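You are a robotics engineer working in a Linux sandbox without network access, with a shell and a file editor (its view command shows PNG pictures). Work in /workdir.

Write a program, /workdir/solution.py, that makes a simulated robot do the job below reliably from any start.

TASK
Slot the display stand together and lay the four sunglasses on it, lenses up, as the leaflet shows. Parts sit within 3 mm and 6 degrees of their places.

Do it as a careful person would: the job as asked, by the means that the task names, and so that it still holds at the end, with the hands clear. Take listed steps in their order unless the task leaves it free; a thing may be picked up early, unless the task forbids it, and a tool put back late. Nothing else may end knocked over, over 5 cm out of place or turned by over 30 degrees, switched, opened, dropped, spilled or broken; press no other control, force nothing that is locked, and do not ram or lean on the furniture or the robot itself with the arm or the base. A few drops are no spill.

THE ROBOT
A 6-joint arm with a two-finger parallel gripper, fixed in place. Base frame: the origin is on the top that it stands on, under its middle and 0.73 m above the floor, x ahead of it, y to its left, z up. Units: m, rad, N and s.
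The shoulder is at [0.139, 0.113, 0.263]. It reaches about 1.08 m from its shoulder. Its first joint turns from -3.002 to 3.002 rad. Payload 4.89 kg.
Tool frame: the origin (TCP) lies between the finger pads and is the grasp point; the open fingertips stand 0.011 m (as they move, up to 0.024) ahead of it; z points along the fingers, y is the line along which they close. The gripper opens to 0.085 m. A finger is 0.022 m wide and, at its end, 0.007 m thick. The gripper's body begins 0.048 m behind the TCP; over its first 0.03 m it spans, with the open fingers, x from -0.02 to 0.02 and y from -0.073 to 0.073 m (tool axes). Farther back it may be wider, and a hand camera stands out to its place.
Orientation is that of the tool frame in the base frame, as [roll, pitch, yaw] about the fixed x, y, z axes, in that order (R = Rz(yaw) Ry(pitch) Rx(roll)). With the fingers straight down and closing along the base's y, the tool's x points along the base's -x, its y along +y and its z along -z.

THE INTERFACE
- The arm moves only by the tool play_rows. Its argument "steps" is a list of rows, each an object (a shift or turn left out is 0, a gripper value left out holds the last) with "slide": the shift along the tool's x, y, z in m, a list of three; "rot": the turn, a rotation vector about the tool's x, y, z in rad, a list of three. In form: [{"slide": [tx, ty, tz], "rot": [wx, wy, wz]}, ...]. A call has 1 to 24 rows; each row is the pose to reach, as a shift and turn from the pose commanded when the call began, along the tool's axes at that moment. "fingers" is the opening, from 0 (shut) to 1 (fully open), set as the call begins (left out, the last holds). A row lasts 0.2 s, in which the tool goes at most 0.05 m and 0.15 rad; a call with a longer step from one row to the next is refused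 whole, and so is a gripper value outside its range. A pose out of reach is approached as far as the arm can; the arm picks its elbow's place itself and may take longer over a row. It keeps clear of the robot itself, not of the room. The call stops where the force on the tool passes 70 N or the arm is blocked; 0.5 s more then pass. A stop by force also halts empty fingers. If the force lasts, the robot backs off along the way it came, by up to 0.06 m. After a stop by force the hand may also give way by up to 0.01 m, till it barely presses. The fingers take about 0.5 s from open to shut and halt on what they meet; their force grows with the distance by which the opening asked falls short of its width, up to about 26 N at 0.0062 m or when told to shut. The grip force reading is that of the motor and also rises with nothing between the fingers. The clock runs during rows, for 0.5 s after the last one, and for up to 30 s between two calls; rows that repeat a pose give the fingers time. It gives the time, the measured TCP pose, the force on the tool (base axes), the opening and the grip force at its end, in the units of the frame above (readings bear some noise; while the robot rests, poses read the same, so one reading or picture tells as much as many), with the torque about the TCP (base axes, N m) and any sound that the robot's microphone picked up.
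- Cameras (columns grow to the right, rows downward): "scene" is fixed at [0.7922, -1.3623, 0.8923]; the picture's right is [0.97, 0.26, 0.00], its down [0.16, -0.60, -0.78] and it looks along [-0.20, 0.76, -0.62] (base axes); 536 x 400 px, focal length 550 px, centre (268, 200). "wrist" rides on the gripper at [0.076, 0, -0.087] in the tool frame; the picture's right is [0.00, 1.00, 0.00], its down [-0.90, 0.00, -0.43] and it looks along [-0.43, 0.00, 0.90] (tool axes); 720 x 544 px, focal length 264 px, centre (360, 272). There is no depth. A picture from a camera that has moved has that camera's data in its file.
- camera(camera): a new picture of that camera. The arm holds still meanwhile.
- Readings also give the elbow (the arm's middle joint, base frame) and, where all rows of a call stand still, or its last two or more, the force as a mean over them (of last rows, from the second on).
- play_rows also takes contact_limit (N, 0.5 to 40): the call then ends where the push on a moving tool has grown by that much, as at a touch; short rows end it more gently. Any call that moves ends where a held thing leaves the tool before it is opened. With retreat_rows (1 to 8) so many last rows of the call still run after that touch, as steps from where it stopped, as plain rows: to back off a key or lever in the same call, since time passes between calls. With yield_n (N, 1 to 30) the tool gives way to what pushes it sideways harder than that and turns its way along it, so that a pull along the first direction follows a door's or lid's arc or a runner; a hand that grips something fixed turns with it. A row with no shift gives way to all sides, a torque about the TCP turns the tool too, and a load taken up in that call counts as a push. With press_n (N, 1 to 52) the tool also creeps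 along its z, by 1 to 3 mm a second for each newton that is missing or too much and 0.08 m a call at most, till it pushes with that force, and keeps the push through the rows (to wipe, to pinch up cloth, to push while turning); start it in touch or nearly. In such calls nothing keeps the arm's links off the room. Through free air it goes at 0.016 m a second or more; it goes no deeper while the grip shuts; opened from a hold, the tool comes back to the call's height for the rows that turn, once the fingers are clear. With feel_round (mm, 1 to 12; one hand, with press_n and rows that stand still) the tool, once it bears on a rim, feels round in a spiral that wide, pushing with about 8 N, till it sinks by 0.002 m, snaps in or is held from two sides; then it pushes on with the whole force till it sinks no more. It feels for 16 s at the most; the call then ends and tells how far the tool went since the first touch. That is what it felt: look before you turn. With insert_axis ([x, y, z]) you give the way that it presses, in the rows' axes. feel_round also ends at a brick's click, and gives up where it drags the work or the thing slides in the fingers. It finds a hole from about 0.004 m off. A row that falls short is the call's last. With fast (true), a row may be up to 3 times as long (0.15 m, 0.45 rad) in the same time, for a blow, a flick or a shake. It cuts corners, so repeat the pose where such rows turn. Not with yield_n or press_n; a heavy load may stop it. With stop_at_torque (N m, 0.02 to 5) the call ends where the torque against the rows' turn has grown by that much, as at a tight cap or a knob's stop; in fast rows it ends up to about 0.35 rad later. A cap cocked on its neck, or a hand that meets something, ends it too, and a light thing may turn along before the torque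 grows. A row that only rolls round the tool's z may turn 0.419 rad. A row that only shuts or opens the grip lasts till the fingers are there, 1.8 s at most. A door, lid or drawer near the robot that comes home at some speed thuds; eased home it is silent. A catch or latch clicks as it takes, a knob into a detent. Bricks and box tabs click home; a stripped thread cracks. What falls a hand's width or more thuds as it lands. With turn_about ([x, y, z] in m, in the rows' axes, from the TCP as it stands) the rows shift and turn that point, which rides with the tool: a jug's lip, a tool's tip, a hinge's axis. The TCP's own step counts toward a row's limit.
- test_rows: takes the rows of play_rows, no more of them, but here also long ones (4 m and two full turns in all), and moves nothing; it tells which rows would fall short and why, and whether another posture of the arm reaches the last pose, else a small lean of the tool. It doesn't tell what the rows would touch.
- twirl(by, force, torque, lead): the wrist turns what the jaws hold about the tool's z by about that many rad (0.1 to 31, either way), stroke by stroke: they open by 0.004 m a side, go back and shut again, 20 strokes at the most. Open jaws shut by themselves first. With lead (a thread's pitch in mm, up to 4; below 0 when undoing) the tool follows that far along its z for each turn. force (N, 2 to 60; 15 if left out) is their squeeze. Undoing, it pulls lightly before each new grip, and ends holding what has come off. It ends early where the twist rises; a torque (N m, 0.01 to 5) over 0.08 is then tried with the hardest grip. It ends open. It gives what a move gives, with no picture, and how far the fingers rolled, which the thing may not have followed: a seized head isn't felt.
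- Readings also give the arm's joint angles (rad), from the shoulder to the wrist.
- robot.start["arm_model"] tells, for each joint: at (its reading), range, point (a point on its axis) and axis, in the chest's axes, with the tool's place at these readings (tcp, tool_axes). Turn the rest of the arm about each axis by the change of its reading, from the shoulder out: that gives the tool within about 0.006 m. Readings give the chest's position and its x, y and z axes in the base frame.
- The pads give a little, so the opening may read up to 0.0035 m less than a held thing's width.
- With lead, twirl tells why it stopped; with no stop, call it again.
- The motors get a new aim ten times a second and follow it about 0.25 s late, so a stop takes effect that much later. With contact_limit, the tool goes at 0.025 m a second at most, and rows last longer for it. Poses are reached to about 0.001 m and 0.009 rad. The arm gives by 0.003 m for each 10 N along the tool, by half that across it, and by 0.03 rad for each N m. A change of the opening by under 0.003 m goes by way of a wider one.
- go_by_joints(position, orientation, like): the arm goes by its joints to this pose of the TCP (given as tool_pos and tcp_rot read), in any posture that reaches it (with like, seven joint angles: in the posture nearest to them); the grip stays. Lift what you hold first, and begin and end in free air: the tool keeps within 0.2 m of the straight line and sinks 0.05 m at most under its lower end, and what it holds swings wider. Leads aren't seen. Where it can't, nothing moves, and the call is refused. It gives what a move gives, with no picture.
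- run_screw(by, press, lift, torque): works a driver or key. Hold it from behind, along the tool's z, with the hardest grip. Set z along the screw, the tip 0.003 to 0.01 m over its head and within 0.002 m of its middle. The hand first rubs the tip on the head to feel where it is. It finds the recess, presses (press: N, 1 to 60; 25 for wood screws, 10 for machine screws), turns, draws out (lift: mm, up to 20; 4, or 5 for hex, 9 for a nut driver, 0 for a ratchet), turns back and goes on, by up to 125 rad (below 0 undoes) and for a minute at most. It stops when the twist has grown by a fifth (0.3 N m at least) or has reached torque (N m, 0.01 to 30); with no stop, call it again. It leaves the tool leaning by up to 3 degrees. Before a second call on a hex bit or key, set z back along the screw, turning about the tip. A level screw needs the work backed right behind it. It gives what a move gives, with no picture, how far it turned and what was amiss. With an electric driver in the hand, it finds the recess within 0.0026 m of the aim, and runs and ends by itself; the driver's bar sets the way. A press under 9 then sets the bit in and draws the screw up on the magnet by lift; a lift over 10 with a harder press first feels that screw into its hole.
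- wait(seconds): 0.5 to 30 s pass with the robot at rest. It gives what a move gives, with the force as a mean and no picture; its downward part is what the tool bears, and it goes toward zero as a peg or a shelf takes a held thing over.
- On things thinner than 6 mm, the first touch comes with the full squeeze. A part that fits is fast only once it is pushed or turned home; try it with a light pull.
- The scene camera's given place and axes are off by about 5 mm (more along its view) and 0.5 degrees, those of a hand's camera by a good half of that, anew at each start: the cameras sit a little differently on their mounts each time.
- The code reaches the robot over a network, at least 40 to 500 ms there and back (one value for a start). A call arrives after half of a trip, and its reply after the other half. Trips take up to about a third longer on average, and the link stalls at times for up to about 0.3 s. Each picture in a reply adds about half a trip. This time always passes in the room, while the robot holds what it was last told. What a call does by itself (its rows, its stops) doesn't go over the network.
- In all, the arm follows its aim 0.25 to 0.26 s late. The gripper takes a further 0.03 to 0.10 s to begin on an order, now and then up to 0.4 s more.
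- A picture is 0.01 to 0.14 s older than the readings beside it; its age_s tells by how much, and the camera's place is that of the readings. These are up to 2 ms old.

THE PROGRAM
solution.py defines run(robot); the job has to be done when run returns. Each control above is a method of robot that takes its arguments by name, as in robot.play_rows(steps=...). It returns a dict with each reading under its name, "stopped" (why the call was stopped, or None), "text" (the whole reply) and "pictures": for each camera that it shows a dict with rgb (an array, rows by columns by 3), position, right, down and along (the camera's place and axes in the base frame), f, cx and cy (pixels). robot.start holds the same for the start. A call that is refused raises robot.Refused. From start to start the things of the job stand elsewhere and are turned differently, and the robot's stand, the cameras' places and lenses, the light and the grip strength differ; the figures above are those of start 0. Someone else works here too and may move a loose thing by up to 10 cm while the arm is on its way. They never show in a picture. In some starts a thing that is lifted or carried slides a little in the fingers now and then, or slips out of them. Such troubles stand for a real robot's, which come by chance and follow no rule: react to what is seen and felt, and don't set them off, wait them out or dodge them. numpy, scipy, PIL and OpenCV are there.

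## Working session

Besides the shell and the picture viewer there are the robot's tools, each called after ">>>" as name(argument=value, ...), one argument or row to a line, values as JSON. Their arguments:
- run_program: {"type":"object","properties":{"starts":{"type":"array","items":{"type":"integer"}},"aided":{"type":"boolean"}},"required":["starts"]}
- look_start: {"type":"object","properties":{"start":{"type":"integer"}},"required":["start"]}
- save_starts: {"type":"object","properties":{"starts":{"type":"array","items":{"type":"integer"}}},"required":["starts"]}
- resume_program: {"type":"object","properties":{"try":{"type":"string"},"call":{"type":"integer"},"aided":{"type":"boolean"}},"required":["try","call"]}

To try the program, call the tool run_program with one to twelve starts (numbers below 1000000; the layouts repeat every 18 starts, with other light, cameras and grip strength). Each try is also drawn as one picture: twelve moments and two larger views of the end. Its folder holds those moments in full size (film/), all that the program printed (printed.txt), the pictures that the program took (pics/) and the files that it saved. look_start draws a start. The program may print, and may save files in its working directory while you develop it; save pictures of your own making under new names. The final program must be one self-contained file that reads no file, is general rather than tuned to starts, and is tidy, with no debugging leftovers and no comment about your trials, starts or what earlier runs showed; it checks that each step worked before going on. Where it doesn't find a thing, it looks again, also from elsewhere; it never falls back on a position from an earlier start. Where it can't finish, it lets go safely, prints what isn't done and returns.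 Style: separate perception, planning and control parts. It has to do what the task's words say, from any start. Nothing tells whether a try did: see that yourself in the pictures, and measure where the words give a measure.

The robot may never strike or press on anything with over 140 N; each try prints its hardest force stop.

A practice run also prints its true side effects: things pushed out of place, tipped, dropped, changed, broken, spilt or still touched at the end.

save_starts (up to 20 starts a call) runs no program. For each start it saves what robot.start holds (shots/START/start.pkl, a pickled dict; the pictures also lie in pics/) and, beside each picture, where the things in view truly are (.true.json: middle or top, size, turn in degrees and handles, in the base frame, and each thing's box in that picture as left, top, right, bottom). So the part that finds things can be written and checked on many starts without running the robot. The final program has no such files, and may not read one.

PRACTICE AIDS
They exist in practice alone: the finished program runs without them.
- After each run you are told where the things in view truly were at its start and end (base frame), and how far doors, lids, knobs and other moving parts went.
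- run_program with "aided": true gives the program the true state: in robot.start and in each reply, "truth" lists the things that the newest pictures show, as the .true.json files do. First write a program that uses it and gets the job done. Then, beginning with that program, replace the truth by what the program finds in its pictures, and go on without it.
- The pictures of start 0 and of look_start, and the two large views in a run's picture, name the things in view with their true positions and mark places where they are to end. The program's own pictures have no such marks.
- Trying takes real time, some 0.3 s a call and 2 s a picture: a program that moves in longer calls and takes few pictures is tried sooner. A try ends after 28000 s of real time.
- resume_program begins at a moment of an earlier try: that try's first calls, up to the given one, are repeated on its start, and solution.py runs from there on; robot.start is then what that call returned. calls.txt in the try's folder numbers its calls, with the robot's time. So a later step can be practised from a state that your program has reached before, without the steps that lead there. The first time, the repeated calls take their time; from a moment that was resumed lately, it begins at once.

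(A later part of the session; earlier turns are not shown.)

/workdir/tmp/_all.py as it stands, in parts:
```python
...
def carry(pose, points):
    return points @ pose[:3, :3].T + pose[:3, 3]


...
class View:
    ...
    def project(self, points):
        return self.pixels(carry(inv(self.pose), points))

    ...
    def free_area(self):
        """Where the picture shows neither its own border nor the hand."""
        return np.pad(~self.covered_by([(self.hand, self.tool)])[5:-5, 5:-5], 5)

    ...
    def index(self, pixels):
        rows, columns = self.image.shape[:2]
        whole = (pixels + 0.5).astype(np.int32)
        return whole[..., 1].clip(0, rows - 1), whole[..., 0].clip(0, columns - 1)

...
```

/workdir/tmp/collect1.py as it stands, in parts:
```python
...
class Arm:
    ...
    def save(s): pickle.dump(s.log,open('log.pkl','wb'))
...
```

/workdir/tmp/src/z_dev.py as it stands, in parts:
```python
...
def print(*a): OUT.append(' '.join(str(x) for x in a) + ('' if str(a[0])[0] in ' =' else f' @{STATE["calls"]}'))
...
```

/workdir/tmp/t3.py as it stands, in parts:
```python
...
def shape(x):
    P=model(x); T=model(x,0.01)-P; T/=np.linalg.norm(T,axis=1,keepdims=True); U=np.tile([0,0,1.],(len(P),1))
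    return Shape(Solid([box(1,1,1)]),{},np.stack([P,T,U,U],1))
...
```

```bash
cd /workdir/tmp; tail -n +261 src/e_control.py; cat src/f_job.py src/z_dev.py
```

```text
        if arm.move(start, 4, settle=True, contact_limit=3):
            arm.creep([raised(arm.aim, 1.5)])
        begin, course = arm.aim, shift[:2, 3] / np.linalg.norm(shift[:2, 3])
        arm.move(frame(*PUSH_GAP * course) @ shift @ begin, 4, 2, contact_limit=4)
        item.pose = frame(*(arm.aim - begin)[:2, 3] - PUSH_GAP * course) @ item.pose
        arm.move(raised(frame(*-2 * course) @ arm.aim, 40), 10, 2)

    def lay_over(self, seat):
        """Lays the held part down at the lay-by, so that it can be taken in a better way."""
        arm, bench, load = self.arm, self.bench, self.arm.load
        for pose in itertools.islice(self.layovers(seat).places_for(load), 40):
            tool = load.tool_for(pose)
            if arm.reaches([tool, along_fingers(tool, -45)]):
                break
        else:
            raise Setback(f'there is no way to lay the {load.kind.name} down')
        self.travel(raised(tool, 30))
        if not arm.move(raised(tool, -25), 1.2, 1.2, contact_limit=1.5):
            raise Setback(f'the {load.kind.name} does not meet the table')
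        self.let_go()
        bench.loose.append(Item(load.kind, pose, astray=True))

    def fetch(self, seat):
        """Gets a part into the fingers in such a way that it can go into its seat."""
        for _ in range(8):
            load = self.arm.load
            if not load:
                item = self.bench.fitted.get(seat) or self.find_part(seat)
                grasp = self.choose_grasp(item, seat)
                if grasp:
                    self.take(item, grasp)
                else:
                    self.push_clear(item, seat)
            elif load.grasp.final and load.trusted and load.tries < 2:
                load.tries += 1
                return
            else:
                self.lay_over(seat)
        raise Setback(f'no good hold on the {seat.kind.name} was found')

    # Putting it in

    def line_up(self, seat, aside):
        """Brings the held part over its seat, shifted aside, and measures both; gives the picture."""
        arm, bench, load = self.arm, self.bench, self.arm.load
        self.travel(load.tool_for(above_seat(seat.kind, bench.target(seat) @ aside, 20)))
        view = arm.look()
        load.hold = bench.measure_held(load.kind, load.hold, view)
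        held = load.kind.shape.bodies_at(view.tool @ load.hold)
        bench.follow_stand([view], held)
        if seat.kind not in GLASSES:
            bench.follow_supports(seat, [view], held)
        arm.creep([load.tool_for(above_seat(seat.kind, bench.target(seat) @ aside, 18))])
        return view

    def touch_off(self, seat):
        """Lines the held part up, feeling on the way how far it has slid down in the fingers, which shows badly."""
        arm, bench, load = self.arm, self.bench, self.arm.load
        aside, height = flat_spot(seat)
        view = self.line_up(seat, aside)
        spot = bench.target(seat) @ aside
        if not self.lower(spot, height - 15, 1.2):
            raise Setback(f'the {load.kind.name} does not meet the stand where it should')
        slide = self.foot_offset(spot)[2] - height
        load.hold = inv(arm.pose) @ raised(arm.pose @ load.hold, -slide)
        if abs(slide) > 1:
            load.hold = bench.measure_held(load.kind, load.hold, view)
        arm.creep([raised(arm.aim, 4), load.tool_for(above_seat(seat.kind, bench.target(seat), 5))])

    def foot(self):
        """Where the point of the held part is that goes in first."""
        return carry(self.arm.pose @ self.arm.load.hold, foot_of(self.arm.load.kind))

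    def foot_offset(self, target):
        return carry(inv(target), self.foot()) - foot_of(self.arm.load.kind)

    def tool_with_foot_at(self, point, facing):
        tool = facing.copy()
        tool[:3, 3] = point + self.arm.pose[:3, 3] - self.foot()
        return tool

    def lower(self, target, until, limit, offset=(0, 0), lift=0.0, facing=None):
        """Moves the held part to an offset from its target, then down to a height; tells whether it met something."""
        arm = self.arm
        facing = arm.aim if facing is None else facing
        home = carry(target, foot_of(arm.load.kind) + (*offset, 0))
        height = self.foot()[2] - home[2] + lift
        arm.creep([self.tool_with_foot_at(home + (0, 0, height), facing)])
        rows = [self.tool_with_foot_at(home + (0, 0, h), facing) for h in np.arange(until, height, 0.8)[::-1]]
        return bool(rows) and arm.creep(rows, limit)

    def sink(self, target, until, enough, axes=(1, 1), wobble=0.0):
        """Lowers the held part towards a height over its target; unless it gets low enough, tries beside that.

        A part that enters two slots is also turned a little from try to try, by about the wobble.
        """
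        kind, facing, lowest, misses = self.arm.load.kind, self.arm.aim, np.inf, []
        while len(misses) < 25:
            count = len(misses)
            turned = frame(yaw=wobble * np.log1p(count) * np.sin(4.3 * count)) @ facing
            limit = PECK_FORCE.get(kind, 1.2) + 0.04 * count
            stopped = self.lower(target, until, limit, next_probe(misses, axes), 1.5 * (count > 0), turned)
            *offset, height = self.foot_offset(target)
            if not stopped or height < enough:
                return
            misses = [np.array(offset)] + misses * int(height > lowest - 3)
            lowest = min(lowest, height)
        raise Setback(f'the {kind.name} does not go in')

    def twist_in(self, target):
        """Sets a post on its hole and twists it to and fro, which lets its bevelled foot slide in."""
        arm, facing, misses = self.arm, self.arm.aim, []
        while len(misses) < 12:
            if not self.lower(target, 8, 1.5, next_probe(misses, (1, 1), 1.1), 1.5 * bool(misses), facing):
                return
            touch = self.foot()[2]
            for _ in range(3):
                before = self.foot()[2]
                arm.press([arm.aim @ frame(yaw=0.05 * side) for side in (1, 1, -1, -1, 1, 1, -1, -1, 0, 0)], 4)
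                if self.foot()[2] < touch - 2.5 or self.foot_offset(target)[2] < 9:
                    return
                if self.foot()[2] > max(before, touch - 0.4) - 0.15:
                    break
            misses.append(self.foot_offset(target)[:2])
        raise Setback('the post does not go in')

    def feel_groove_end(self, target):
        """Slides the cheek's back corner to the end of its groove; gives the target as felt.

        A stop well short of where the end was seen may be friction, and is tried once more.
        """
        arm = self.arm
        for _ in range(2):
            ways = np.arange(0.6, max(self.foot_offset(target)[0], 0) + 5, 0.6)
            if not arm.creep([frame(*-way * target[:3, 0]) @ arm.aim for way in ways], 2.2):
                raise Setback('the cheek has not found its groove')
            along, across, _ = self.foot_offset(target)
            if along < 1.2:
                break
        return target @ frame(along + 0.6, across)

    def press_home(self, target):
        """Levels the held part and presses it down."""
        arm, load = self.arm, self.arm.load
        level = load.tool_for(raised(target, 1.5))
        for way in straight(arm.aim, level, 2, 2, 2), []:
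            arm.creep(way + [raised((way or [arm.aim])[-1], -h) for h in np.arange(0.8, 5, 0.8)], 5)
            height = (inv(target) @ arm.pose @ load.hold)[2, 3]
            if height < 1:
                break
        if height > 3.5:
            raise Setback(f'the {load.kind.name} does not go all the way in')

    def slot_in(self, seat):
        self.touch_off(seat)
        target = self.bench.target(seat)
        if seat.kind is CHEEK:
            self.sink(target @ frame(4), 10, 11.5, (0, 1))
            target = self.feel_groove_end(target)
            self.lower(target, 1.5, 5)
        elif seat.kind is POST:
            self.twist_in(target)
            target = target @ frame(*self.foot_offset(target)[:2])
            self.lower(target, 2, 5)
        else:
            self.sink(target, 2.5, 4, wobble=0.006)
            target = self.bench.upright_target(seat)
        self.press_home(target)

    def let_go(self, back=45):
        """Opens the fingers and draws them back; gives the part as it was left."""
        arm, load = self.arm, self.arm.load
        item = Item(load.kind, arm.pose @ load.hold)
        arm.load = None
        arm.set_fingers(load.grasp.release + max(arm.opening - load.grasp.width, 0))
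        arm.move(along_fingers(arm.aim, -back), 25, 2)
        return item

    def push_board_home(self, seat):
        """Pushes a board along the tabs by its end. As it drops over them, the fingers pass above it."""
        arm, opening = self.arm, 24
        start = self.bench.target(seat) @ frame(89, 0, 5.5 + finger_reach(opening)) @ DOWN
        arm.move(raised(start @ frame(-BOARD_OVERHANG - 5), 20), opening=opening)
        arm.move(start @ frame(-BOARD_OVERHANG - 5), 10, settle=True)
        arm.creep([start @ frame(way) for way in np.r_[-BOARD_OVERHANG - 3:-4:2, -4:7:0.8]], 2)
        arm.move(raised(arm.aim @ frame(-3), 45), 25, 2)

    def put(self, seat):
        """Puts the held part into its seat and lets go."""
        if seat.kind is BOARD:
            self.line_up(seat, frame(BOARD_OVERHANG))
            self.sink(self.bench.target(seat) @ frame(BOARD_OVERHANG, 0, 6), -4, 5, (0, 1))
            self.bench.fitted[seat] = self.let_go(25)
            self.push_board_home(seat)
        elif seat.kind in GLASSES:
            self.line_up(seat, frame())
            self.sink(self.bench.target(seat), -4, 5, (0, 1))
            self.bench.fitted[seat] = self.let_go()
        else:
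            self.slot_in(seat)
            self.bench.fitted[seat] = self.let_go()

    # Checking and mending

    def check(self, seat):
        """Tells whether a part sits in its seat, looking a second time before it says no."""
        bench, views = self.bench, []
        for tool in inspection_poses(bench, seat):
            views.append(self.look_from(tool))
            bench.follow_stand(views, but=bench.fitted[seat])
            if bench.measure_placed(seat, views):
                return True
        if not bench.fitted[seat].seen:
            del bench.fitted[seat]
        return False

    def rub_board_home(self, seat):
        """Moves a board that lies on its tabs about under the fingertips until it drops over them."""
        arm, bench, opening = self.arm, self.bench, 10
        board, target = bench.fitted[seat].pose, bench.target(seat)
        tips = frame(z=3 + finger_reach(opening)) @ DOWN
        self.travel(raised(level_with(board, board) @ tips, 12), opening)
        arm.creep([raised(arm.aim, -h) for h in np.arange(0.8, 20, 0.8)], 3)
        middle = at_height(target @ tips, arm.aim[2, 3] - 0.5)
        spiral = [middle @ frame(0.2 * turn * np.cos(turn), 0.15 * turn * np.sin(turn)) for turn in np.arange(0, 13, 0.6)]
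        arm.creep(straight(arm.aim, middle, 1, 1, 1) + spiral)
        arm.move(raised(arm.aim, 40), 25, 2)

    def work_on(self, seat):
        """Does what is still needed for a seat: brings its part, or mends how that sits."""
        item = self.bench.fitted.get(seat)
        if item and seat.kind is BOARD:
            self.rub_board_home(seat)
            return
        self.fetch(seat)
        self.put(seat)

    def fit(self, seat):
        """Gets a part into its seat; tells whether that worked."""
        setbacks = 0
        for attempt in range(9):
            try:
                if setbacks:
                    self.arm.move(within_reach(raised(self.arm.aim, 40)), 10, 2)
                    self.look_around(40 * (attempt % 3 - 1))
                if not ((setbacks or not attempt) and seat in self.bench.fitted):
                    self.work_on(seat)
                setbacks = 0
                if self.check(seat):
                    return True
                print(f'{seat.name}: does not sit right yet')
                setbacks = seat not in self.bench.fitted
            except Setback as setback:
                print(f'{seat.name}: {setback}')
                setbacks = 1
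        return False

    def withdraw(self):
        """Lays down what is still held, and lifts the hand clear."""
        if self.arm.load:
            self.lay_over(next(seat for seat in SEATS if seat.kind is self.arm.load.kind))
        self.travel(looking_down(500, -400, 350))


# ======================================================================================================================
# The job
# ======================================================================================================================

def seats_for(*kinds):
    return [seat for seat in SEATS if seat.kind in kinds]


def assemble(worker):
    """Works through the leaflet, going over what lies loosely a second time; gives the seats that are not done."""
    for aside in (0, 80, -80):
        try:
            worker.survey(aside)
            break
        except Setback as setback:
            print(f'survey: {setback}')
    else:
        return SEATS
    frame_work = seats_for(CHEEK, RAIL, BOARD, POST, SIGN)
    for seat in frame_work + seats_for(BOARD) + seats_for(*GLASSES) + seats_for(SIGN, *GLASSES):
        if not worker.fit(seat):
            return [other for other in SEATS if other is seat or other not in worker.bench.fitted]
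    return []


def run(robot):
    worker = Worker(robot)
    undone = assemble(worker)
    try:
        worker.withdraw()
    except Setback as setback:
        print(f'withdrawing: {setback}')
    print('Not done: ' + ', '.join(seat.name for seat in undone) if undone else 'The stand is complete.')


# ---------------- dev ----------------
import pickle, time, traceback
np.set_printoptions(precision=1, suppress=True, linewidth=170)
LOG = []; MOVES = []; STATE = {'calls': 0}
def p6(T): t = twist_of(T); return np.r_[t[:3], t[3:] * 1000]
class Spy:
    def __init__(s, robot): s.r = robot; s.start = robot.start; s.Refused = robot.Refused
    def __getattr__(s, name):
        def call(**kw):
            o = getattr(s.r, name)(**kw); STATE['calls'] += 1; STATE['reply'] = o
            if name == 'camera':
                p = o['pictures'][kw['camera']]
                w = STATE.get('worker')
                LOG.append(dict(call=STATE['calls'], pic={k: v for k, v in p.items() if k != 'rgb'}, truth=o.get('truth'), state=snapshot(w)))
            else:
                STATE['clock'] = o.get('clock')
                if name == 'play_rows': MOVES.append((STATE['calls'], len(kw['steps']), {k: v for k, v in kw.items() if k != 'steps'}, o['tool_pos'], o['tcp_rot'], o['force'], o['gripper_width'], o['stopped']))
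                extra = [l for l in o['text'].split('\n') if l.split(':')[0] not in ('clock','tool_pos','tcp_rot','force','ft_torque','gripper_width','grasp_force','joint angles','elbow','chest position','chest axes',"joints allow a turn about the tool's z of",'mean force') and 'as much as was asked; the commanded pose now lies' not in l]
                if extra and name == 'play_rows': print('    !', STATE['calls'], extra)
                if name == 'test_rows' and 'fall short' in o['text']:
                    w = STATE['worker']; last = w.arm.aim @ motion(np.r_[1000 * np.array(kw['steps'][-1]['slide']), kw['steps'][-1]['rot']])
                    print('    test', STATE['calls'], len(kw['steps']), last[:3, 3], 100 * last[:3, 2], 100 * last[:3, 0], round(wrist_angle(last), 2), o['text'][:400].replace('\n', '|'))
            return o
        return call
def snapshot(w):
    if w is None: return None
    b, a = w.bench, w.arm
    return dict(correction=a.camera.correction, cast=a.camera.cast, opening=a.opening, aim=a.aim, pose=a.pose, base=b.base and b.base.pose,
                fitted={s.name: i.pose for s, i in b.fitted.items()}, loose=[(i.kind.name, i.pose) for i in b.loose], astray=[i.astray for i in b.loose], holders=[(list(HOLDERS).index(i.kind), i.pose) for i in b.holders], layby=b.layby, leaflet=b.leaflet and b.leaflet.pose,
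                load=a.load and (a.load.kind.name, a.load.hold, vars(a.load.grasp)))
def restore(w, s):
    K = {x.kind.name: x.kind for x in SEATS}; S = {x.name: x for x in SEATS}; b, a = w.bench, w.arm
    a.camera.correction, a.camera.cast, a.aim = s['correction'], s['cast'], s['aim']
    b.base = None if s['base'] is None else Item(BASE, s['base']); b.fitted = {S[n]: Item(S[n].kind, p) for n, p in s['fitted'].items()}
    b.loose = [Item(K[n], p) for n, p in s['loose']]
    for i, flag in zip(b.loose, s.get('astray', [])): i.astray = flag
    b.holders = [Item(list(HOLDERS)[k], p) for k, p in s['holders']]; b.layby = s.get('layby'); b.leaflet = None if s.get('leaflet') is None else Item(LEAFLET, s['leaflet'])
    if s['load']:
        g = Grasp(np.eye(4), K[s['load'][0]].width, 0, 0); vars(g).update(s['load'][2]); a.load = Load(K[s['load'][0]], g, s['load'][1])
def wrap(owner, name, after=None, before=None):
    f = getattr(owner, name) if owner else globals()[name]
    def g(*a, **k):
        pre = before(*a, **k) if before else None
        STATE['depth'] = STATE.get('depth', 0) + (owner is None)
        try: r = f(*a, **k)
        finally: STATE['depth'] -= (owner is None)
        if after: after(r, pre, *a, **k)
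        return r
    setattr(owner, name, g) if owner else globals().__setitem__(name, g)
def fs(f): return f'{f.support:.2f},{f.outline:.2f}*{f.tint:.2f}/{f.visible}'
def after_refine(r, pre, shape, guess, *a, **k):
    if STATE['depth'] == 0: print('    refine', fs(r), p6(inv(guess) @ r.pose))
def after_search(r, pre, shape, guess, *a, **k):
    if STATE['depth'] == 0: print('    search', ' '.join(fs(f) for f in r[:5]), p6(inv(guess) @ r[0].pose) if r else '')
def after_length(r, pre, shape, guess, *a, **k): print('    length', fs(r), p6(inv(guess) @ r.pose))
wrap(None, 'refine_lengthwise', after_length)
def after_grasp(r, pre, w, item, seat):
    if r: print('    grasp', r.final, r.width, r.tool[:3, 3].round(), (100 * r.tool[:3, 2]).round(), 'cost', round(r.cost, 2), 'room', round(hand_gap(w.bench.points(item), item.pose @ r.tool, r.opening), 1), 'at', item.middle, 'tilt', round(tilt_of(item.pose @ r.tool), 2))
    else: print('    no grasp', item.middle)
def after_examine(r, pre, b, item, views): print('  examine', STATE['calls'], r, item.middle, item.pose[:3, 0] * 100, item.pose[:3, 2] * 100)
def before_examine(*a): STATE['depth'] = STATE.get('depth', 0) + 1
def after_examine2(r, pre, *a): STATE['depth'] -= 1; after_examine(r, pre, *a)
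wrap(Bench, 'examine', after_examine2, before_examine)
def after_any(r, pre, *a): print('    anyway', [fs(f) for f in r[:3]], r[0].pose[:3, 3])
wrap(None, 'search_any_way_up', after_any)
def after_layby(r, pre, b, v): print('    layby', p6(b.layby))
wrap(Bench, 'spot_layby', after_layby)
def after_lay(r, pre, w, seat): print('  laid', STATE['calls'], p6(inv(w.bench.layby) @ w.bench.loose[-1].pose), 'tool', p6(inv(w.bench.layby) @ w.arm.pose)[:3], 100 * w.arm.pose[:3, 2])
wrap(Worker, 'lay_over', after_lay)
def after_drag(r, pre, b, item, lo): print('  shove', STATE['calls'], r[0][:3, 3], r[1][:2, 3], 'room', round(hand_gap(b.points(item), r[0], 0), 1))
wrap(None, 'push_for', after_drag)
def after_leaflet(r, pre, b, v): print('  leaflet', b.leaflet and p6(b.leaflet.pose))
wrap(Bench, 'spot_leaflet', after_leaflet)
def after_out(r, pre, *a): print('    way out', r[:2, 3])
wrap(None, 'way_out', after_out)
wrap(Worker, 'choose_grasp', after_grasp)
wrap(None, 'refine', after_refine); wrap(None, 'search', after_search)
def before_fit(w, seat):
    print(f"== {seat.name} call {STATE['calls']} clock {STATE.get('clock')} cpu {time.process_time():.0f}")
    STATE.setdefault('marks', {}).setdefault(seat.name, (STATE['calls'], snapshot(w)))
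wrap(Worker, 'fit', before=before_fit)
def after_line(r, pre, w, seat, aside): STATE['target'] = w.bench.target(seat) @ (np.eye(4) if seat.kind.in_holder else aside)
wrap(Worker, 'line_up', after_line)
def after_touch(r, pre, w, seat): print('    hold', p6(w.arm.load.hold @ w.arm.load.grasp.tool))
wrap(Worker, 'touch_off', after_touch)
def after_creep(r, pre, arm, poses, limit=None):
    if 'target' not in STATE: return
    if limit and not arm.load: print('    push', STATE['calls'], int(r), p6(inv(STATE['target']) @ arm.pose @ DOWN), arm.force)
    if limit and arm.load:
        foot = frame(*foot_of(arm.load.kind))
        print('    peck', STATE['calls'], int(r), p6(inv(STATE['target'] @ foot) @ arm.pose @ arm.load.hold @ foot), arm.force)
wrap(Arm, 'creep', after_creep)
def after_press(r, pre, arm, poses, force):
    if arm.load and 'target' in STATE: foot = frame(*foot_of(arm.load.kind)); print('    twist', STATE['calls'], p6(inv(STATE['target'] @ foot) @ arm.pose @ arm.load.hold @ foot), arm.force)
wrap(Arm, 'press', after_press)
def after_fingers(r, pre, arm, opening): print('    fingers', round(opening, 1), round(arm.opening, 1), arm.force)
wrap(Arm, 'set_fingers', after_fingers)
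def after_check(r, pre, w, seat): print('  placed', seat.name, r, p6(inv(w.bench.base.pose @ seat.place) @ w.bench.fitted[seat].pose) if seat in w.bench.fitted else None)
wrap(Worker, 'check', after_check)
def after_init(r, pre, w, robot): STATE['worker'] = w
wrap(Worker, '__init__', after_init)
real_run = run
import builtins
OUT = []
def print(*a): OUT.append(' '.join(str(x) for x in a) + ('' if str(a[0])[0] in ' =' else f' @{STATE["calls"]}'))
def run(robot):
    try: globals().get('experiment', real_run)(Spy(robot))
    except Setback as e: print('SETBACK', e)
    except Exception: print(traceback.format_exc()[-900:])
    pickle.dump(dict(log=LOG, moves=MOVES, marks=STATE.get('marks')), open('log.pkl', 'wb'))
    print('end calls', STATE['calls'], 'clock', STATE.get('clock'), 'cpu', round(time.process_time()))
    open('trace.txt', 'w').write('\n'.join(OUT) + '\n'); builtins.print('\n'.join([l for l in OUT[:-1] if l[0] not in ' =' or l.startswith('  placed') and 'False' in l][-8:] + OUT[-1:]))
```

```bash
cd /workdir/tmp; cat t74.py; echo ------; cat g2.py; echo ------; cat env.py; echo -----; cat ed.py build.py e12.py
```

```text
from env import *
for run in ('047_start74','047_start76','047_start73'):
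    D=pickle.load(open(rundir(run)+'/log.pkl','rb')); L=logof(run)
    c=min(k for k in L if k>D['marks']['yellow sunglasses'][0]); v,b,h=scene_of(L[c]); seat=SEAT['yellow sunglasses']
    for n in ('sign','board of step 4','rail of step 4','first post','second post'): print(n,p6(inv(b.base.pose@SEAT[n].place)@b.fitted[SEAT[n]].pose))
    G=sorted(final_grasps(b,seat),key=lambda g:g.cost); print(run,len(G))
    for g in G[:8]: print('  ',round(g.cost,2),g.tool[:3,3],100*g.tool[:3,2],clears_table(b,g.tool,g))
------
from env import *
L=logof('049_start0'); C=[42,47,52,57,62,65,69,72]
V=[scene_of(L[c])[0] for c in C]; b=scene_of(L[72])[1]
for v in V: v.camera=V[0].camera
it=b.loose[-1]; f=refine(it.kind.shape,it.pose,[V[0],V[1],V[5],V[6],V[7]],(2,2,0,0,0,.03)); print(fs(f),p6(inv(it.pose)@f.pose))
P=f.pose@GLASSES_AT_REST   # the frame's own coordinates
pickle.dump(P,open('gP.pkl','wb'))
def crop(v,extra=None,s=4):
    c=v.project(P[:3,3][None])[0]; x0,y0=int(c[0]-120),int(c[1]-75)
    im=cv2.resize(v.image[y0:y0+150,x0:x0+240],None,fx=s*0.75,fy=s*0.75,interpolation=cv2.INTER_CUBIC)
    if extra is not None:
        for q in v.project(carry(P,extra)): cv2.circle(im,tuple(int(t) for t in (q-(x0,y0)+0.5)*s*0.75*8-4),7,(255,255,0),-1,cv2.LINE_AA,3)
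    return im
if __name__=='__main__': montage([crop(v) for v in V],2,0.85)
------
import sys,time,pickle,glob,json,cv2,numpy as np; sys.path.insert(0,'/workdir/tmp')
import build
from data import montage
open('/workdir/tmp/_all.py','w').write(build.source())
from _all import *
np.set_printoptions(precision=2,suppress=True,linewidth=170)
KINDLIST=KINDS; KINDS={x.kind.name:x.kind for x in SEATS}; SEAT={x.name:x for x in SEATS}
def p6(T): t=twist_of(T); return np.r_[t[:3],t[3:]*1000]
def fs(f): return f'{f.support:.2f},{f.outline:.2f}*{f.tint:.2f}/{f.visible}'
def rundir(n): return glob.glob(f'/workdir/runs/{n}*')[0]
def logof(n):
    d=rundir(n); L=pickle.load(open(d+'/log.pkl','rb'))['log']; F=sorted((f for f in glob.glob(d+'/pics/*.png') if not f.split('/')[-1].startswith('000_')),key=lambda f:int(f.split('/')[-1].split('_')[0]))[-len(L):]
    for l,f in zip(L,F): l['file']=f
    return {l['call']:l for l in L}
def scene_of(l):
    s=l['state']; cam=Camera(); cam.correction,cam.cast=s['correction'],s['cast']; b=Bench()
    b.base=None if s['base'] is None else Item(BASE,s['base']); b.fitted={SEAT[n]:Item(SEAT[n].kind,p) for n,p in s['fitted'].items()}; b.loose=[Item(KINDS[n],p) for n,p in s['loose']]
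    for i,f in zip(b.loose,s.get('astray',[])): i.astray=f
    b.holders=[Item(list(HOLDERS)[k],p) for k,p in s.get('holders',[])]; b.layby=s.get('layby'); b.leaflet=None if s.get('leaflet') is None else Item(LEAFLET,s['leaflet'])
    v=View(dict(l['pic'],rgb=cv2.imread(l['file'])[:,:,::-1].copy()),s['opening'],cam)
    return v,b,(s['load'] and (KINDS[s['load'][0]],s['load'][1]))
def draw(view,items,scale=2):
    im=cv2.resize(view.image.astype(np.uint8),None,fx=scale,fy=scale,interpolation=cv2.INTER_CUBIC)
    bodies=[b for i in items for b in i.bodies]
    for i in items:
        P=carry(i.pose,i.kind.shape.edges[:,0]); ok=view.visible(P,bodies)
        for q in view.project(P[ok]): cv2.circle(im,tuple(int(v) for v in (q+0.5)*scale*8-4),6,(255,0,255),-1,cv2.LINE_AA,3)
    return im
def overlay(l,scale=2):
    v,b,h=scene_of(l); return draw(v,(b.items() if b.base else [])+([Item(h[0],v.tool@h[1])] if h else []),scale)
-----
def sub(f,a,b,n=1):
    f='/workdir/tmp/src/'+[x for x in __import__('os').listdir('/workdir/tmp/src') if x.startswith(f)][0]
    s=open(f).read(); assert a in s,(f,a); open(f,'w').write(s.replace(a,b,n))
def between(f,a,b,new):
    f='/workdir/tmp/src/'+[x for x in __import__('os').listdir('/workdir/tmp/src') if x.startswith(f)][0]
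    s=open(f).read(); i=s.index(a); j=s.index(b,i) if b else len(s); open(f,'w').write(s[:i]+new+s[j:])
"""build.py [dev | experiment-file [run-folder seat-name]]"""
import glob,sys,pickle,base64
def source(dev=False):
    return ''.join(open(f).read() for f in sorted(glob.glob('/workdir/tmp/src/[a-y]_*.py'))+(['/workdir/tmp/src/z_dev.py'] if dev else []))
if __name__=='__main__':
    a=sys.argv[1:]; s=source(bool(a))
    if len(a)>2:
        D=pickle.load(open(glob.glob('/workdir/runs/'+a[1]+'*/log.pkl')[0],'rb'))
        call,state=[(l['call'],l['state']) for l in D['log'] if l['call']==int(a[2])][0] if a[2].isdigit() else D['marks'][a[2]]
        if 'holders' not in state:
            import env; b=env.scene_of(env.logof(a[1])[[l['call'] for l in D['log'] if l['call']>20][0]])[1]; b.infer_holders()
            state['holders']=[(list(env.HOLDERS).index(i.kind),i.pose) for i in b.holders]
        s+=f"\nimport base64\nSAVED=pickle.loads(base64.b64decode({base64.b64encode(pickle.dumps(state))!r}))\nSTATE['calls']={call}\n"; print('resume at call',call)
    if a and a[0]!='dev': s+='\n'+open(a[0]).read()
    open('/workdir/solution.py','w').write(s)
def experiment(robot):
    w = Worker(robot); restore(w, SAVED); arm = w.arm
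    w.look_around(0)
    seat = [s for s in SEATS if s not in w.bench.fitted][0]
    print('result', w.fit(seat))
```

View /workdir/tmp/a.png

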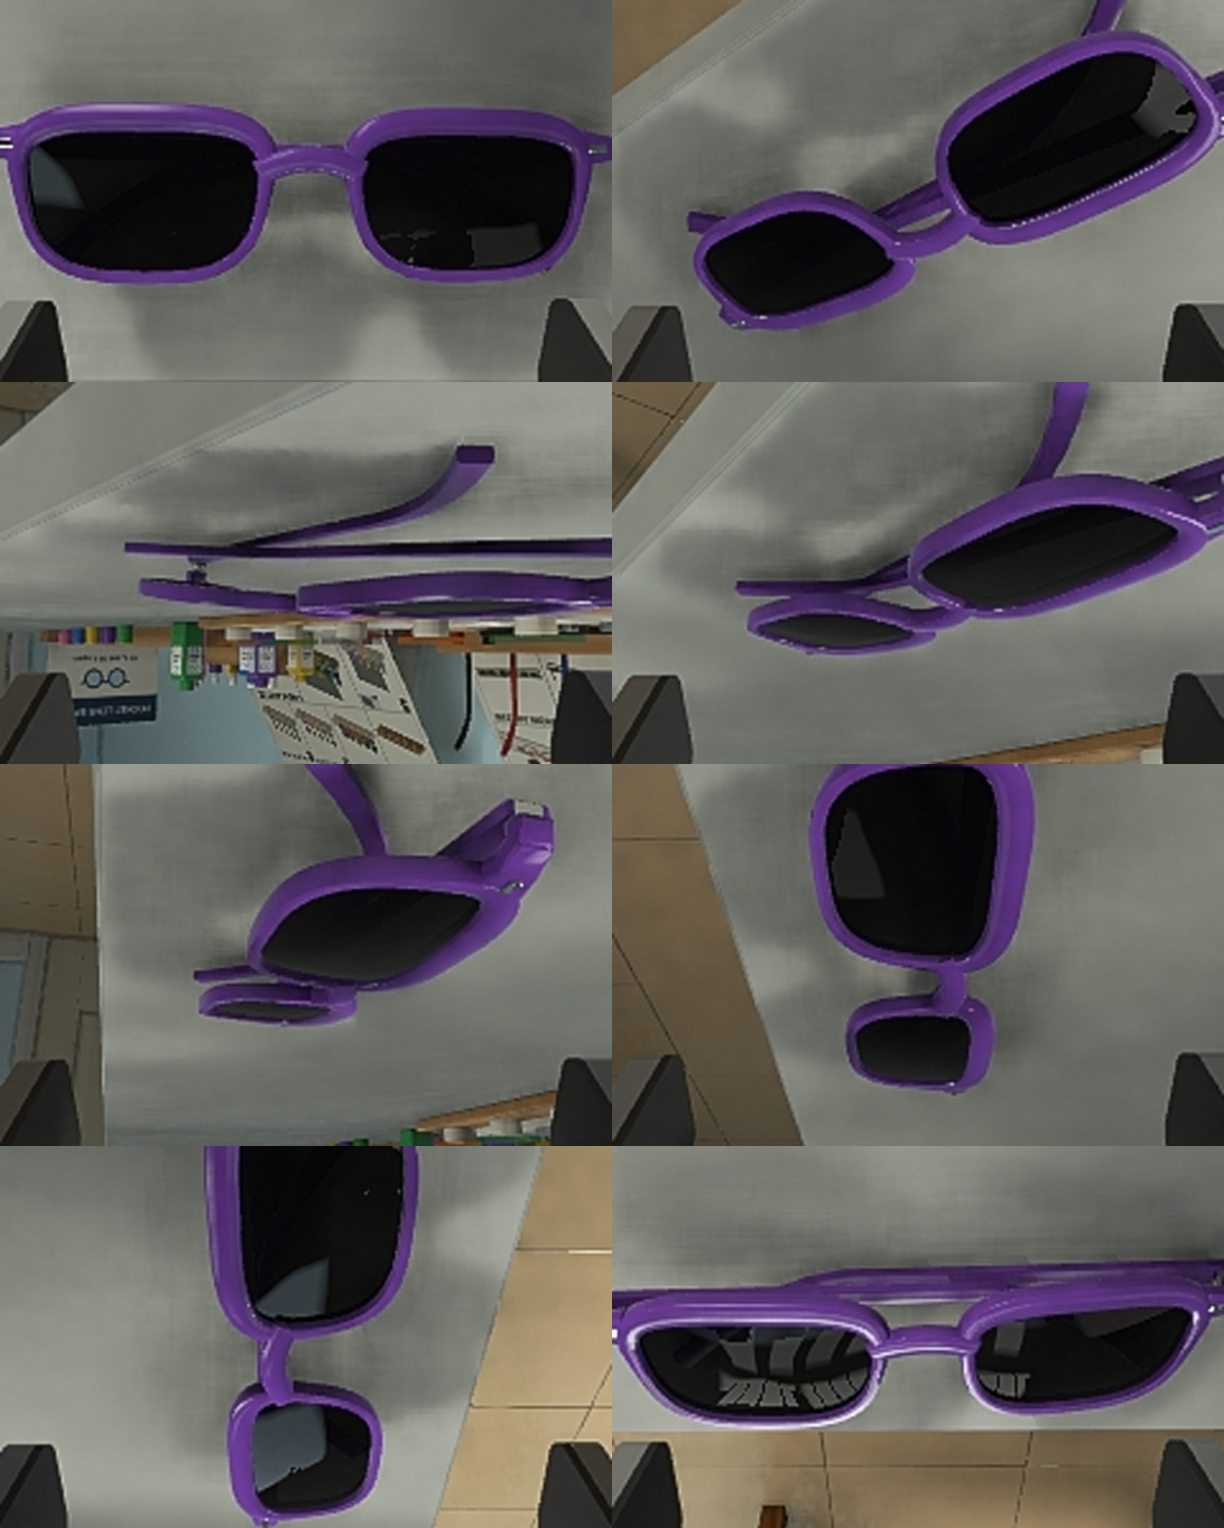

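```bash
cd /workdir/tmp; cat > g3.py <<'E'
from g2 import *
Q=f.pose
xs,ys,zs=np.arange(-76,76,.5),np.arange(-26,34,.5),np.arange(-3,28,.5)
G=np.stack(np.meshgrid(xs,ys,zs,indexing='ij'),-1).reshape(-1,3).astype(np.float32)
ok=np.ones(len(G),bool)
for v in V:
    im=v.image.astype(np.float32); r,g,bl=im[...,0],im[...,1],im[...,2]
    m=((bl>g*1.25+2)&(r>g*1.1))|(im.max(2)<30)
    m=cv2.morphologyEx(m.astype(np.uint8),cv2.MORPH_CLOSE,np.ones((3,3),np.uint8))
    cs,_=cv2.findContours(m,cv2.RETR_CCOMP,cv2.CHAIN_APPROX_NONE)
    m=cv2.dilate(m,np.ones((2,2),np.uint8))
    idx=v.index(v.project(carry(Q,G)))
    ok&=(m[idx]>0)|~v.free_area[idx]
O=ok.reshape(len(xs),len(ys),len(zs)); np.save('hull.npy',O)
ims=[]
def pic(A,s=4): return cv2.resize((255*A).astype(np.uint8),None,fx=s,fy=s,interpolation=cv2.INTER_NEAREST)
rows=[pic(O.any(1).T[::-1])]
for lo,hi in ((-3,3),(3,7),(7,11),(11,15)): rows.append(pic(O[:,:,(zs>=lo)&(zs<hi)].any(2).T)[::2].repeat(1,0))
cv2.imwrite('a.png',np.vstack([np.vstack([r,np.full((4,r.shape[1]),128,np.uint8)]) for r in rows]))
for x in range(-72,73,8):
    i=np.argmin(abs(xs-x)); S=O[i]; 
    print(x,[(z,ys[S[:,np.argmin(abs(zs-z))]].min(),ys[S[:,np.argmin(abs(zs-z))]].max()) for z in (0,2,4,6,8,10,12,14) if S[:,np.argmin(abs(zs-z))].any()].__repr__().replace('np.float64',''))
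E
python3 g3.py
```

```text
0.80,0.80*0.94/590 [ 0.04 -0.2   0.   -0.   -0.   -2.73]
-72 []
-64 [(0, (-13.5), (-7.5)), (2, (-14.0), (-7.5)), (10, (-13.5), (-7.5)), (12, (-10.0), (-7.5))]
-56 [(0, (-12.5), (16.0)), (2, (-14.0), (17.0)), (4, (-9.0), (-5.5)), (6, (-6.0), (-3.5)), (10, (8.5), (11.5)), (12, (-15.5), (11.5)), (14, (-15.5), (8.0))]
-48 [(0, (-12.5), (-1.0)), (2, (-14.0), (13.0)), (4, (-7.0), (15.5)), (8, (-1.0), (2.5)), (10, (-3.0), (11.0)), (12, (8.0), (16.0)), (14, (-18.0), (16.5))]
-40 [(2, (-7.0), (4.0)), (4, (-13.0), (11.0)), (6, (4.0), (7.0)), (10, (2.0), (7.5)), (12, (-1.0), (17.0)), (14, (-19.0), (17.5))]
-32 [(0, (-11.5), (-8.0)), (2, (-9.5), (-5.5)), (4, (-1.0), (3.0)), (6, (-1.0), (10.0)), (8, (6.5), (8.5)), (10, (6.5), (11.0)), (12, (6.5), (12.0)), (14, (-18.5), (17.5))]
-24 [(0, (-11.5), (-8.0)), (2, (-12.0), (-6.0)), (4, (-12.0), (-4.5)), (14, (-18.5), (17.0))]
-16 [(0, (-10.5), (-8.5)), (2, (-12.0), (-6.0)), (4, (-13.5), (-5.0)), (6, (-12.0), (-3.5)), (14, (-15.5), (-10.0))]
-8 [(0, (-10.5), (-8.5)), (2, (-11.5), (-6.0)), (4, (-7.0), (-5.5)), (6, (-11.5), (-7.5)), (8, (-9.5), (-9.0))]
0 [(0, (-10.5), (-9.0)), (6, (-10.5), (-5.5)), (8, (-10.5), (-7.0))]
8 [(0, (-9.5), (-9.0)), (2, (-11.0), (-2.5)), (4, (-8.0), (-3.0)), (6, (0.0), (1.5)), (8, (-11.0), (-6.0)), (10, (-4.0), (-3.5)), (14, (-11.0), (-11.0))]
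16 [(0, (-9.5), (-9.5)), (2, (-11.0), (-3.0)), (4, (-8.5), (-4.0)), (8, (-11.0), (-5.5)), (10, (-11.0), (-3.0)), (14, (-14.0), (-9.5))]
24 [(0, (-7.0), (-6.5)), (2, (-8.5), (-3.5)), (4, (-8.5), (-2.5)), (6, (-1.0), (2.0)), (8, (-13.0), (-10.5)), (10, (-14.5), (3.5)), (12, (-5.5), (4.5)), (14, (-17.0), (-12.5))]
32 [(0, (-4.0), (-3.0)), (2, (-5.5), (-0.5)), (4, (-4.0), (-0.5)), (6, (0.5), (2.0)), (10, (-12.0), (-10.5)), (14, (9.5), (11.0))]
40 [(0, (0.0), (2.5)), (14, (8.0), (11.5))]
48 [(0, (6.5), (10.0)), (2, (6.5), (11.0)), (4, (9.0), (11.5)), (6, (8.0), (10.0)), (14, (-14.0), (5.5))]
56 [(2, (12.0), (18.0)), (4, (12.0), (18.0)), (6, (14.0), (17.5)), (14, (-14.0), (-12.5))]
64 [(14, (-13.0), (-7.0))]
72 []
```

View /workdir/tmp/a.png

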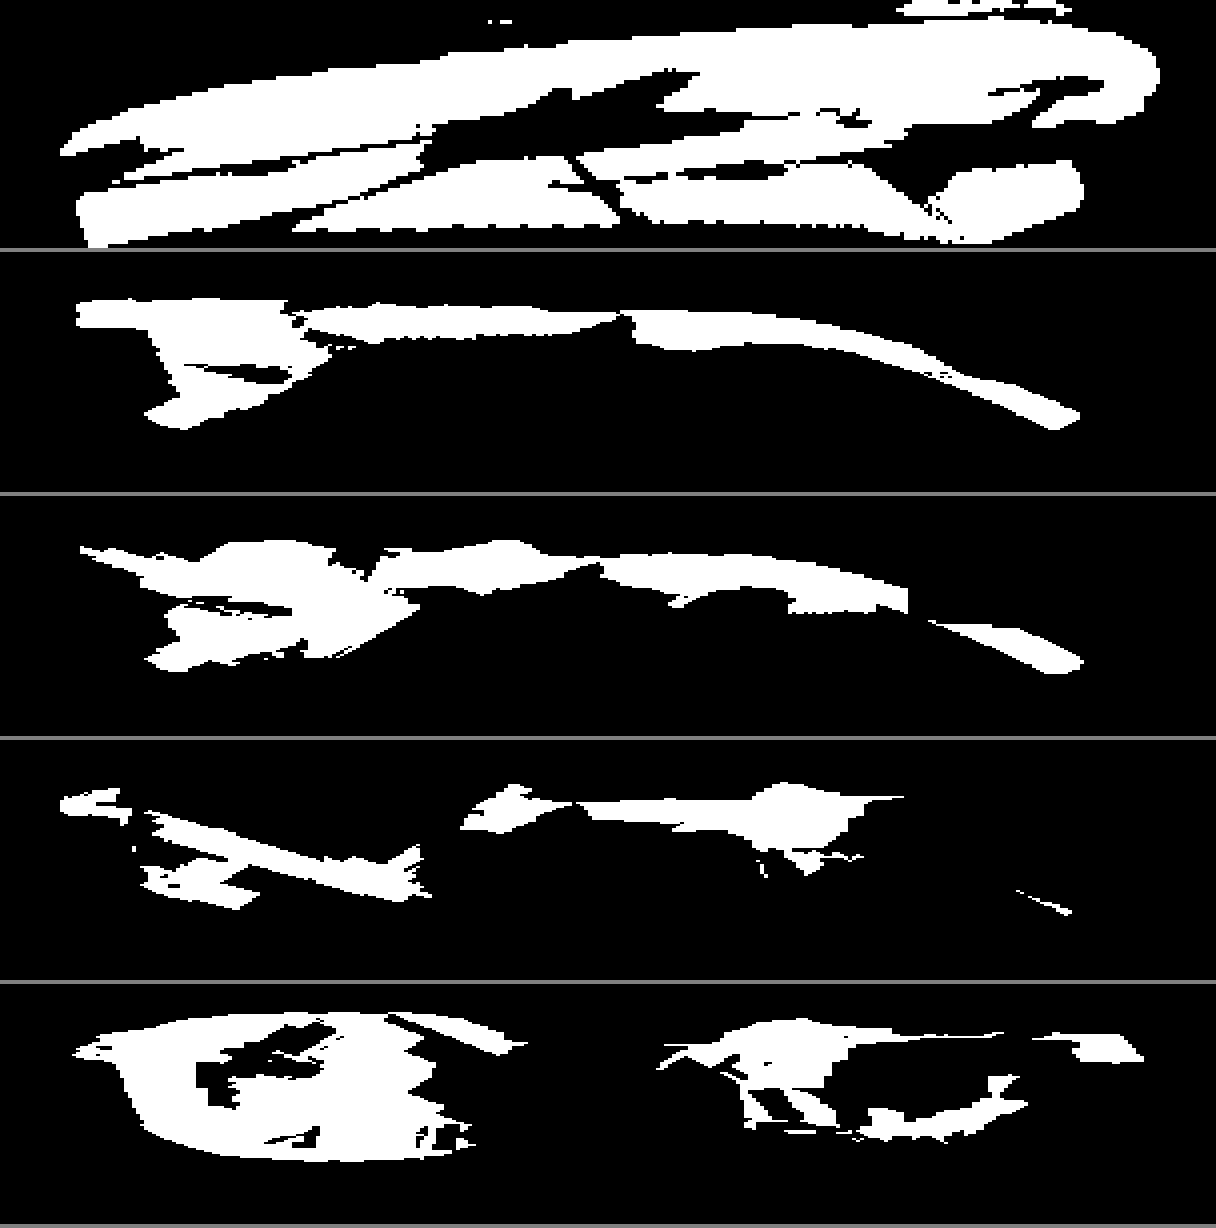

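```bash
cd /workdir/runs; grep -H "slipped\|turned in the" 02[7-9]*/trace.txt 03[24]*/trace.txt 04[67]*/trace.txt 2>/dev/null | cut -c1-150; ls | tail -30; python3 ../tmp/t74.py 2>&1 | tail -45
```

```text
028_start44/trace.txt:rail of step 2: the rail slipped out of the fingers
032_start48/trace.txt:green sunglasses: the green sunglasses slipped out of the fingers
032_start49/trace.txt:rail of step 3: the rail slipped out of the fingers
032_start52/trace.txt:rail of step 3: the rail slipped out of the fingers
032_start52/trace.txt:rail of step 3: the rail slipped out of the fingers
034_start47/trace.txt:rail of step 1: the rail slipped out of the fingers @73
034_start55/trace.txt:white sunglasses: the white sunglasses slipped out of the fingers @357
034_start56/trace.txt:rail of step 3: the rail slipped out of the fingers @134
034_start57/trace.txt:first cheek: the cheek slipped out of the fingers @22
034_start59/trace.txt:rail of step 3: the rail slipped out of the fingers @126
034_start59/trace.txt:rail of step 3: the rail slipped out of the fingers @142
046_start70/trace.txt:first post: the post slipped out of the fingers @313
046_start71/trace.txt:first cheek: the cheek slipped out of the fingers @23
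047_start72/trace.txt:rail of step 3: the rail slipped out of the fingers @148
047_start72/trace.txt:rail of step 3: the rail slipped out of the fingers @342
047_start74/trace.txt:yellow sunglasses: the yellow sunglasses slipped out of the fingers @561
047_start78/trace.txt:rail of step 4: the rail slipped out of the fingers @165
047_start78/trace.txt:board of step 2: the board slipped out of the fingers @232
041_start44
042_start49
043_start44
044_start49
044_start58
045_start49
046_start62
046_start63
046_start64
046_start65
046_start66
046_start67
046_start68
046_start69
046_start70
046_start71
047_start72
047_start73
047_start74
047_start75
047_start76
047_start77
047_start78
047_start79
047_start80
047_start81
047_start82
047_start83
048_start72
049_start0
sign [-0.98  0.3  -0.   -4.03 -0.   -0.1 ]
board of step 4 [-0.41  0.26 -0.    0.94  0.01  5.25]
rail of step 4 [ 0.51 -0.35  0.   -4.04 -0.03  9.98]
first post [ 0.3   0.22  0.   -0.51 -2.52 -0.6 ]
second post [ 0.09  0.18 -0.   -0.67 -1.07  2.8 ]
047_start74 22
   0.0 [32.83  3.79 31.35] [  0.   -35.23 -93.59] False
   0.24 [34.13  3.79 31.27] [-11.2  -35.23 -92.92] False
   0.28 [32.83  4.04 30.2 ] [  0.   -40.78 -91.31] False
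   0.35 [31.53  3.79 31.27] [ 11.2  -35.23 -92.92] False
   0.68 [33.99  4.04 30.13] [-10.93 -40.78 -90.65] False
   0.84 [35.14  4.04 29.92] [-21.7  -40.78 -88.69] False
   0.85 [29.    3.79 30.65] [ 32.97 -35.23 -87.59] False
   0.96 [36.66  3.79 30.65] [-32.97 -35.23 -87.59] False
sign [-0.03  0.32 -0.   -2.65  0.   -2.22]
board of step 4 [-0.48  0.48 -0.   -1.35  0.   -5.56]
rail of step 4 [ 0.3   0.17 -0.   -1.43 -0.    3.59]
first post [ 0.22  0.51 -0.    0.25  0.49  0.86]
second post [-0.27  0.23  0.   -1.11  1.05  2.35]
047_start76 22
   0.0 [32.83  3.79 31.35] [  0.   -35.23 -93.59] False
   0.23 [31.53  3.79 31.27] [ 11.2  -35.23 -92.92] False
   0.3 [34.13  3.79 31.27] [-11.2  -35.23 -92.92] False
   0.36 [32.83  4.04 30.2 ] [  0.   -40.78 -91.31] False
   0.71 [36.66  3.79 30.65] [-32.97 -35.23 -87.59] False
   0.84 [35.41  3.79 31.04] [-22.25 -35.23 -90.91] False
   0.86 [33.99  4.04 30.13] [-10.93 -40.78 -90.65] False
   0.9 [35.14  4.04 29.92] [-21.7  -40.78 -88.69] False
sign [-0.45 -0.1  -0.   -1.56  0.   -1.74]
board of step 4 [-0.4  -0.31  0.    3.19 -0.01 -7.18]
rail of step 4 [ 0.47 -0.39  0.   -0.84  0.   -7.25]
first post [-0.62  0.73  0.   -1.54 -1.7   2.47]
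second post [-0.53  0.78 -0.   -1.6  -2.59 -1.48]
047_start73 23
   0.0 [32.83  3.79 31.35] [  0.   -35.23 -93.59] False
   0.12 [34.13  3.79 31.27] [-11.2  -35.23 -92.92] False
   0.12 [31.53  3.79 31.27] [ 11.2  -35.23 -92.92] False
   0.36 [36.66  3.79 30.65] [-32.97 -35.23 -87.59] False
   0.48 [35.41  3.79 31.04] [-22.25 -35.23 -90.91] False
   0.49 [32.83  4.04 30.2 ] [  0.   -40.78 -91.31] False
   0.57 [30.25  3.79 31.04] [ 22.25 -35.23 -90.91] False
   0.57 [29.    3.79 30.65] [ 32.97 -35.23 -87.59] False
```

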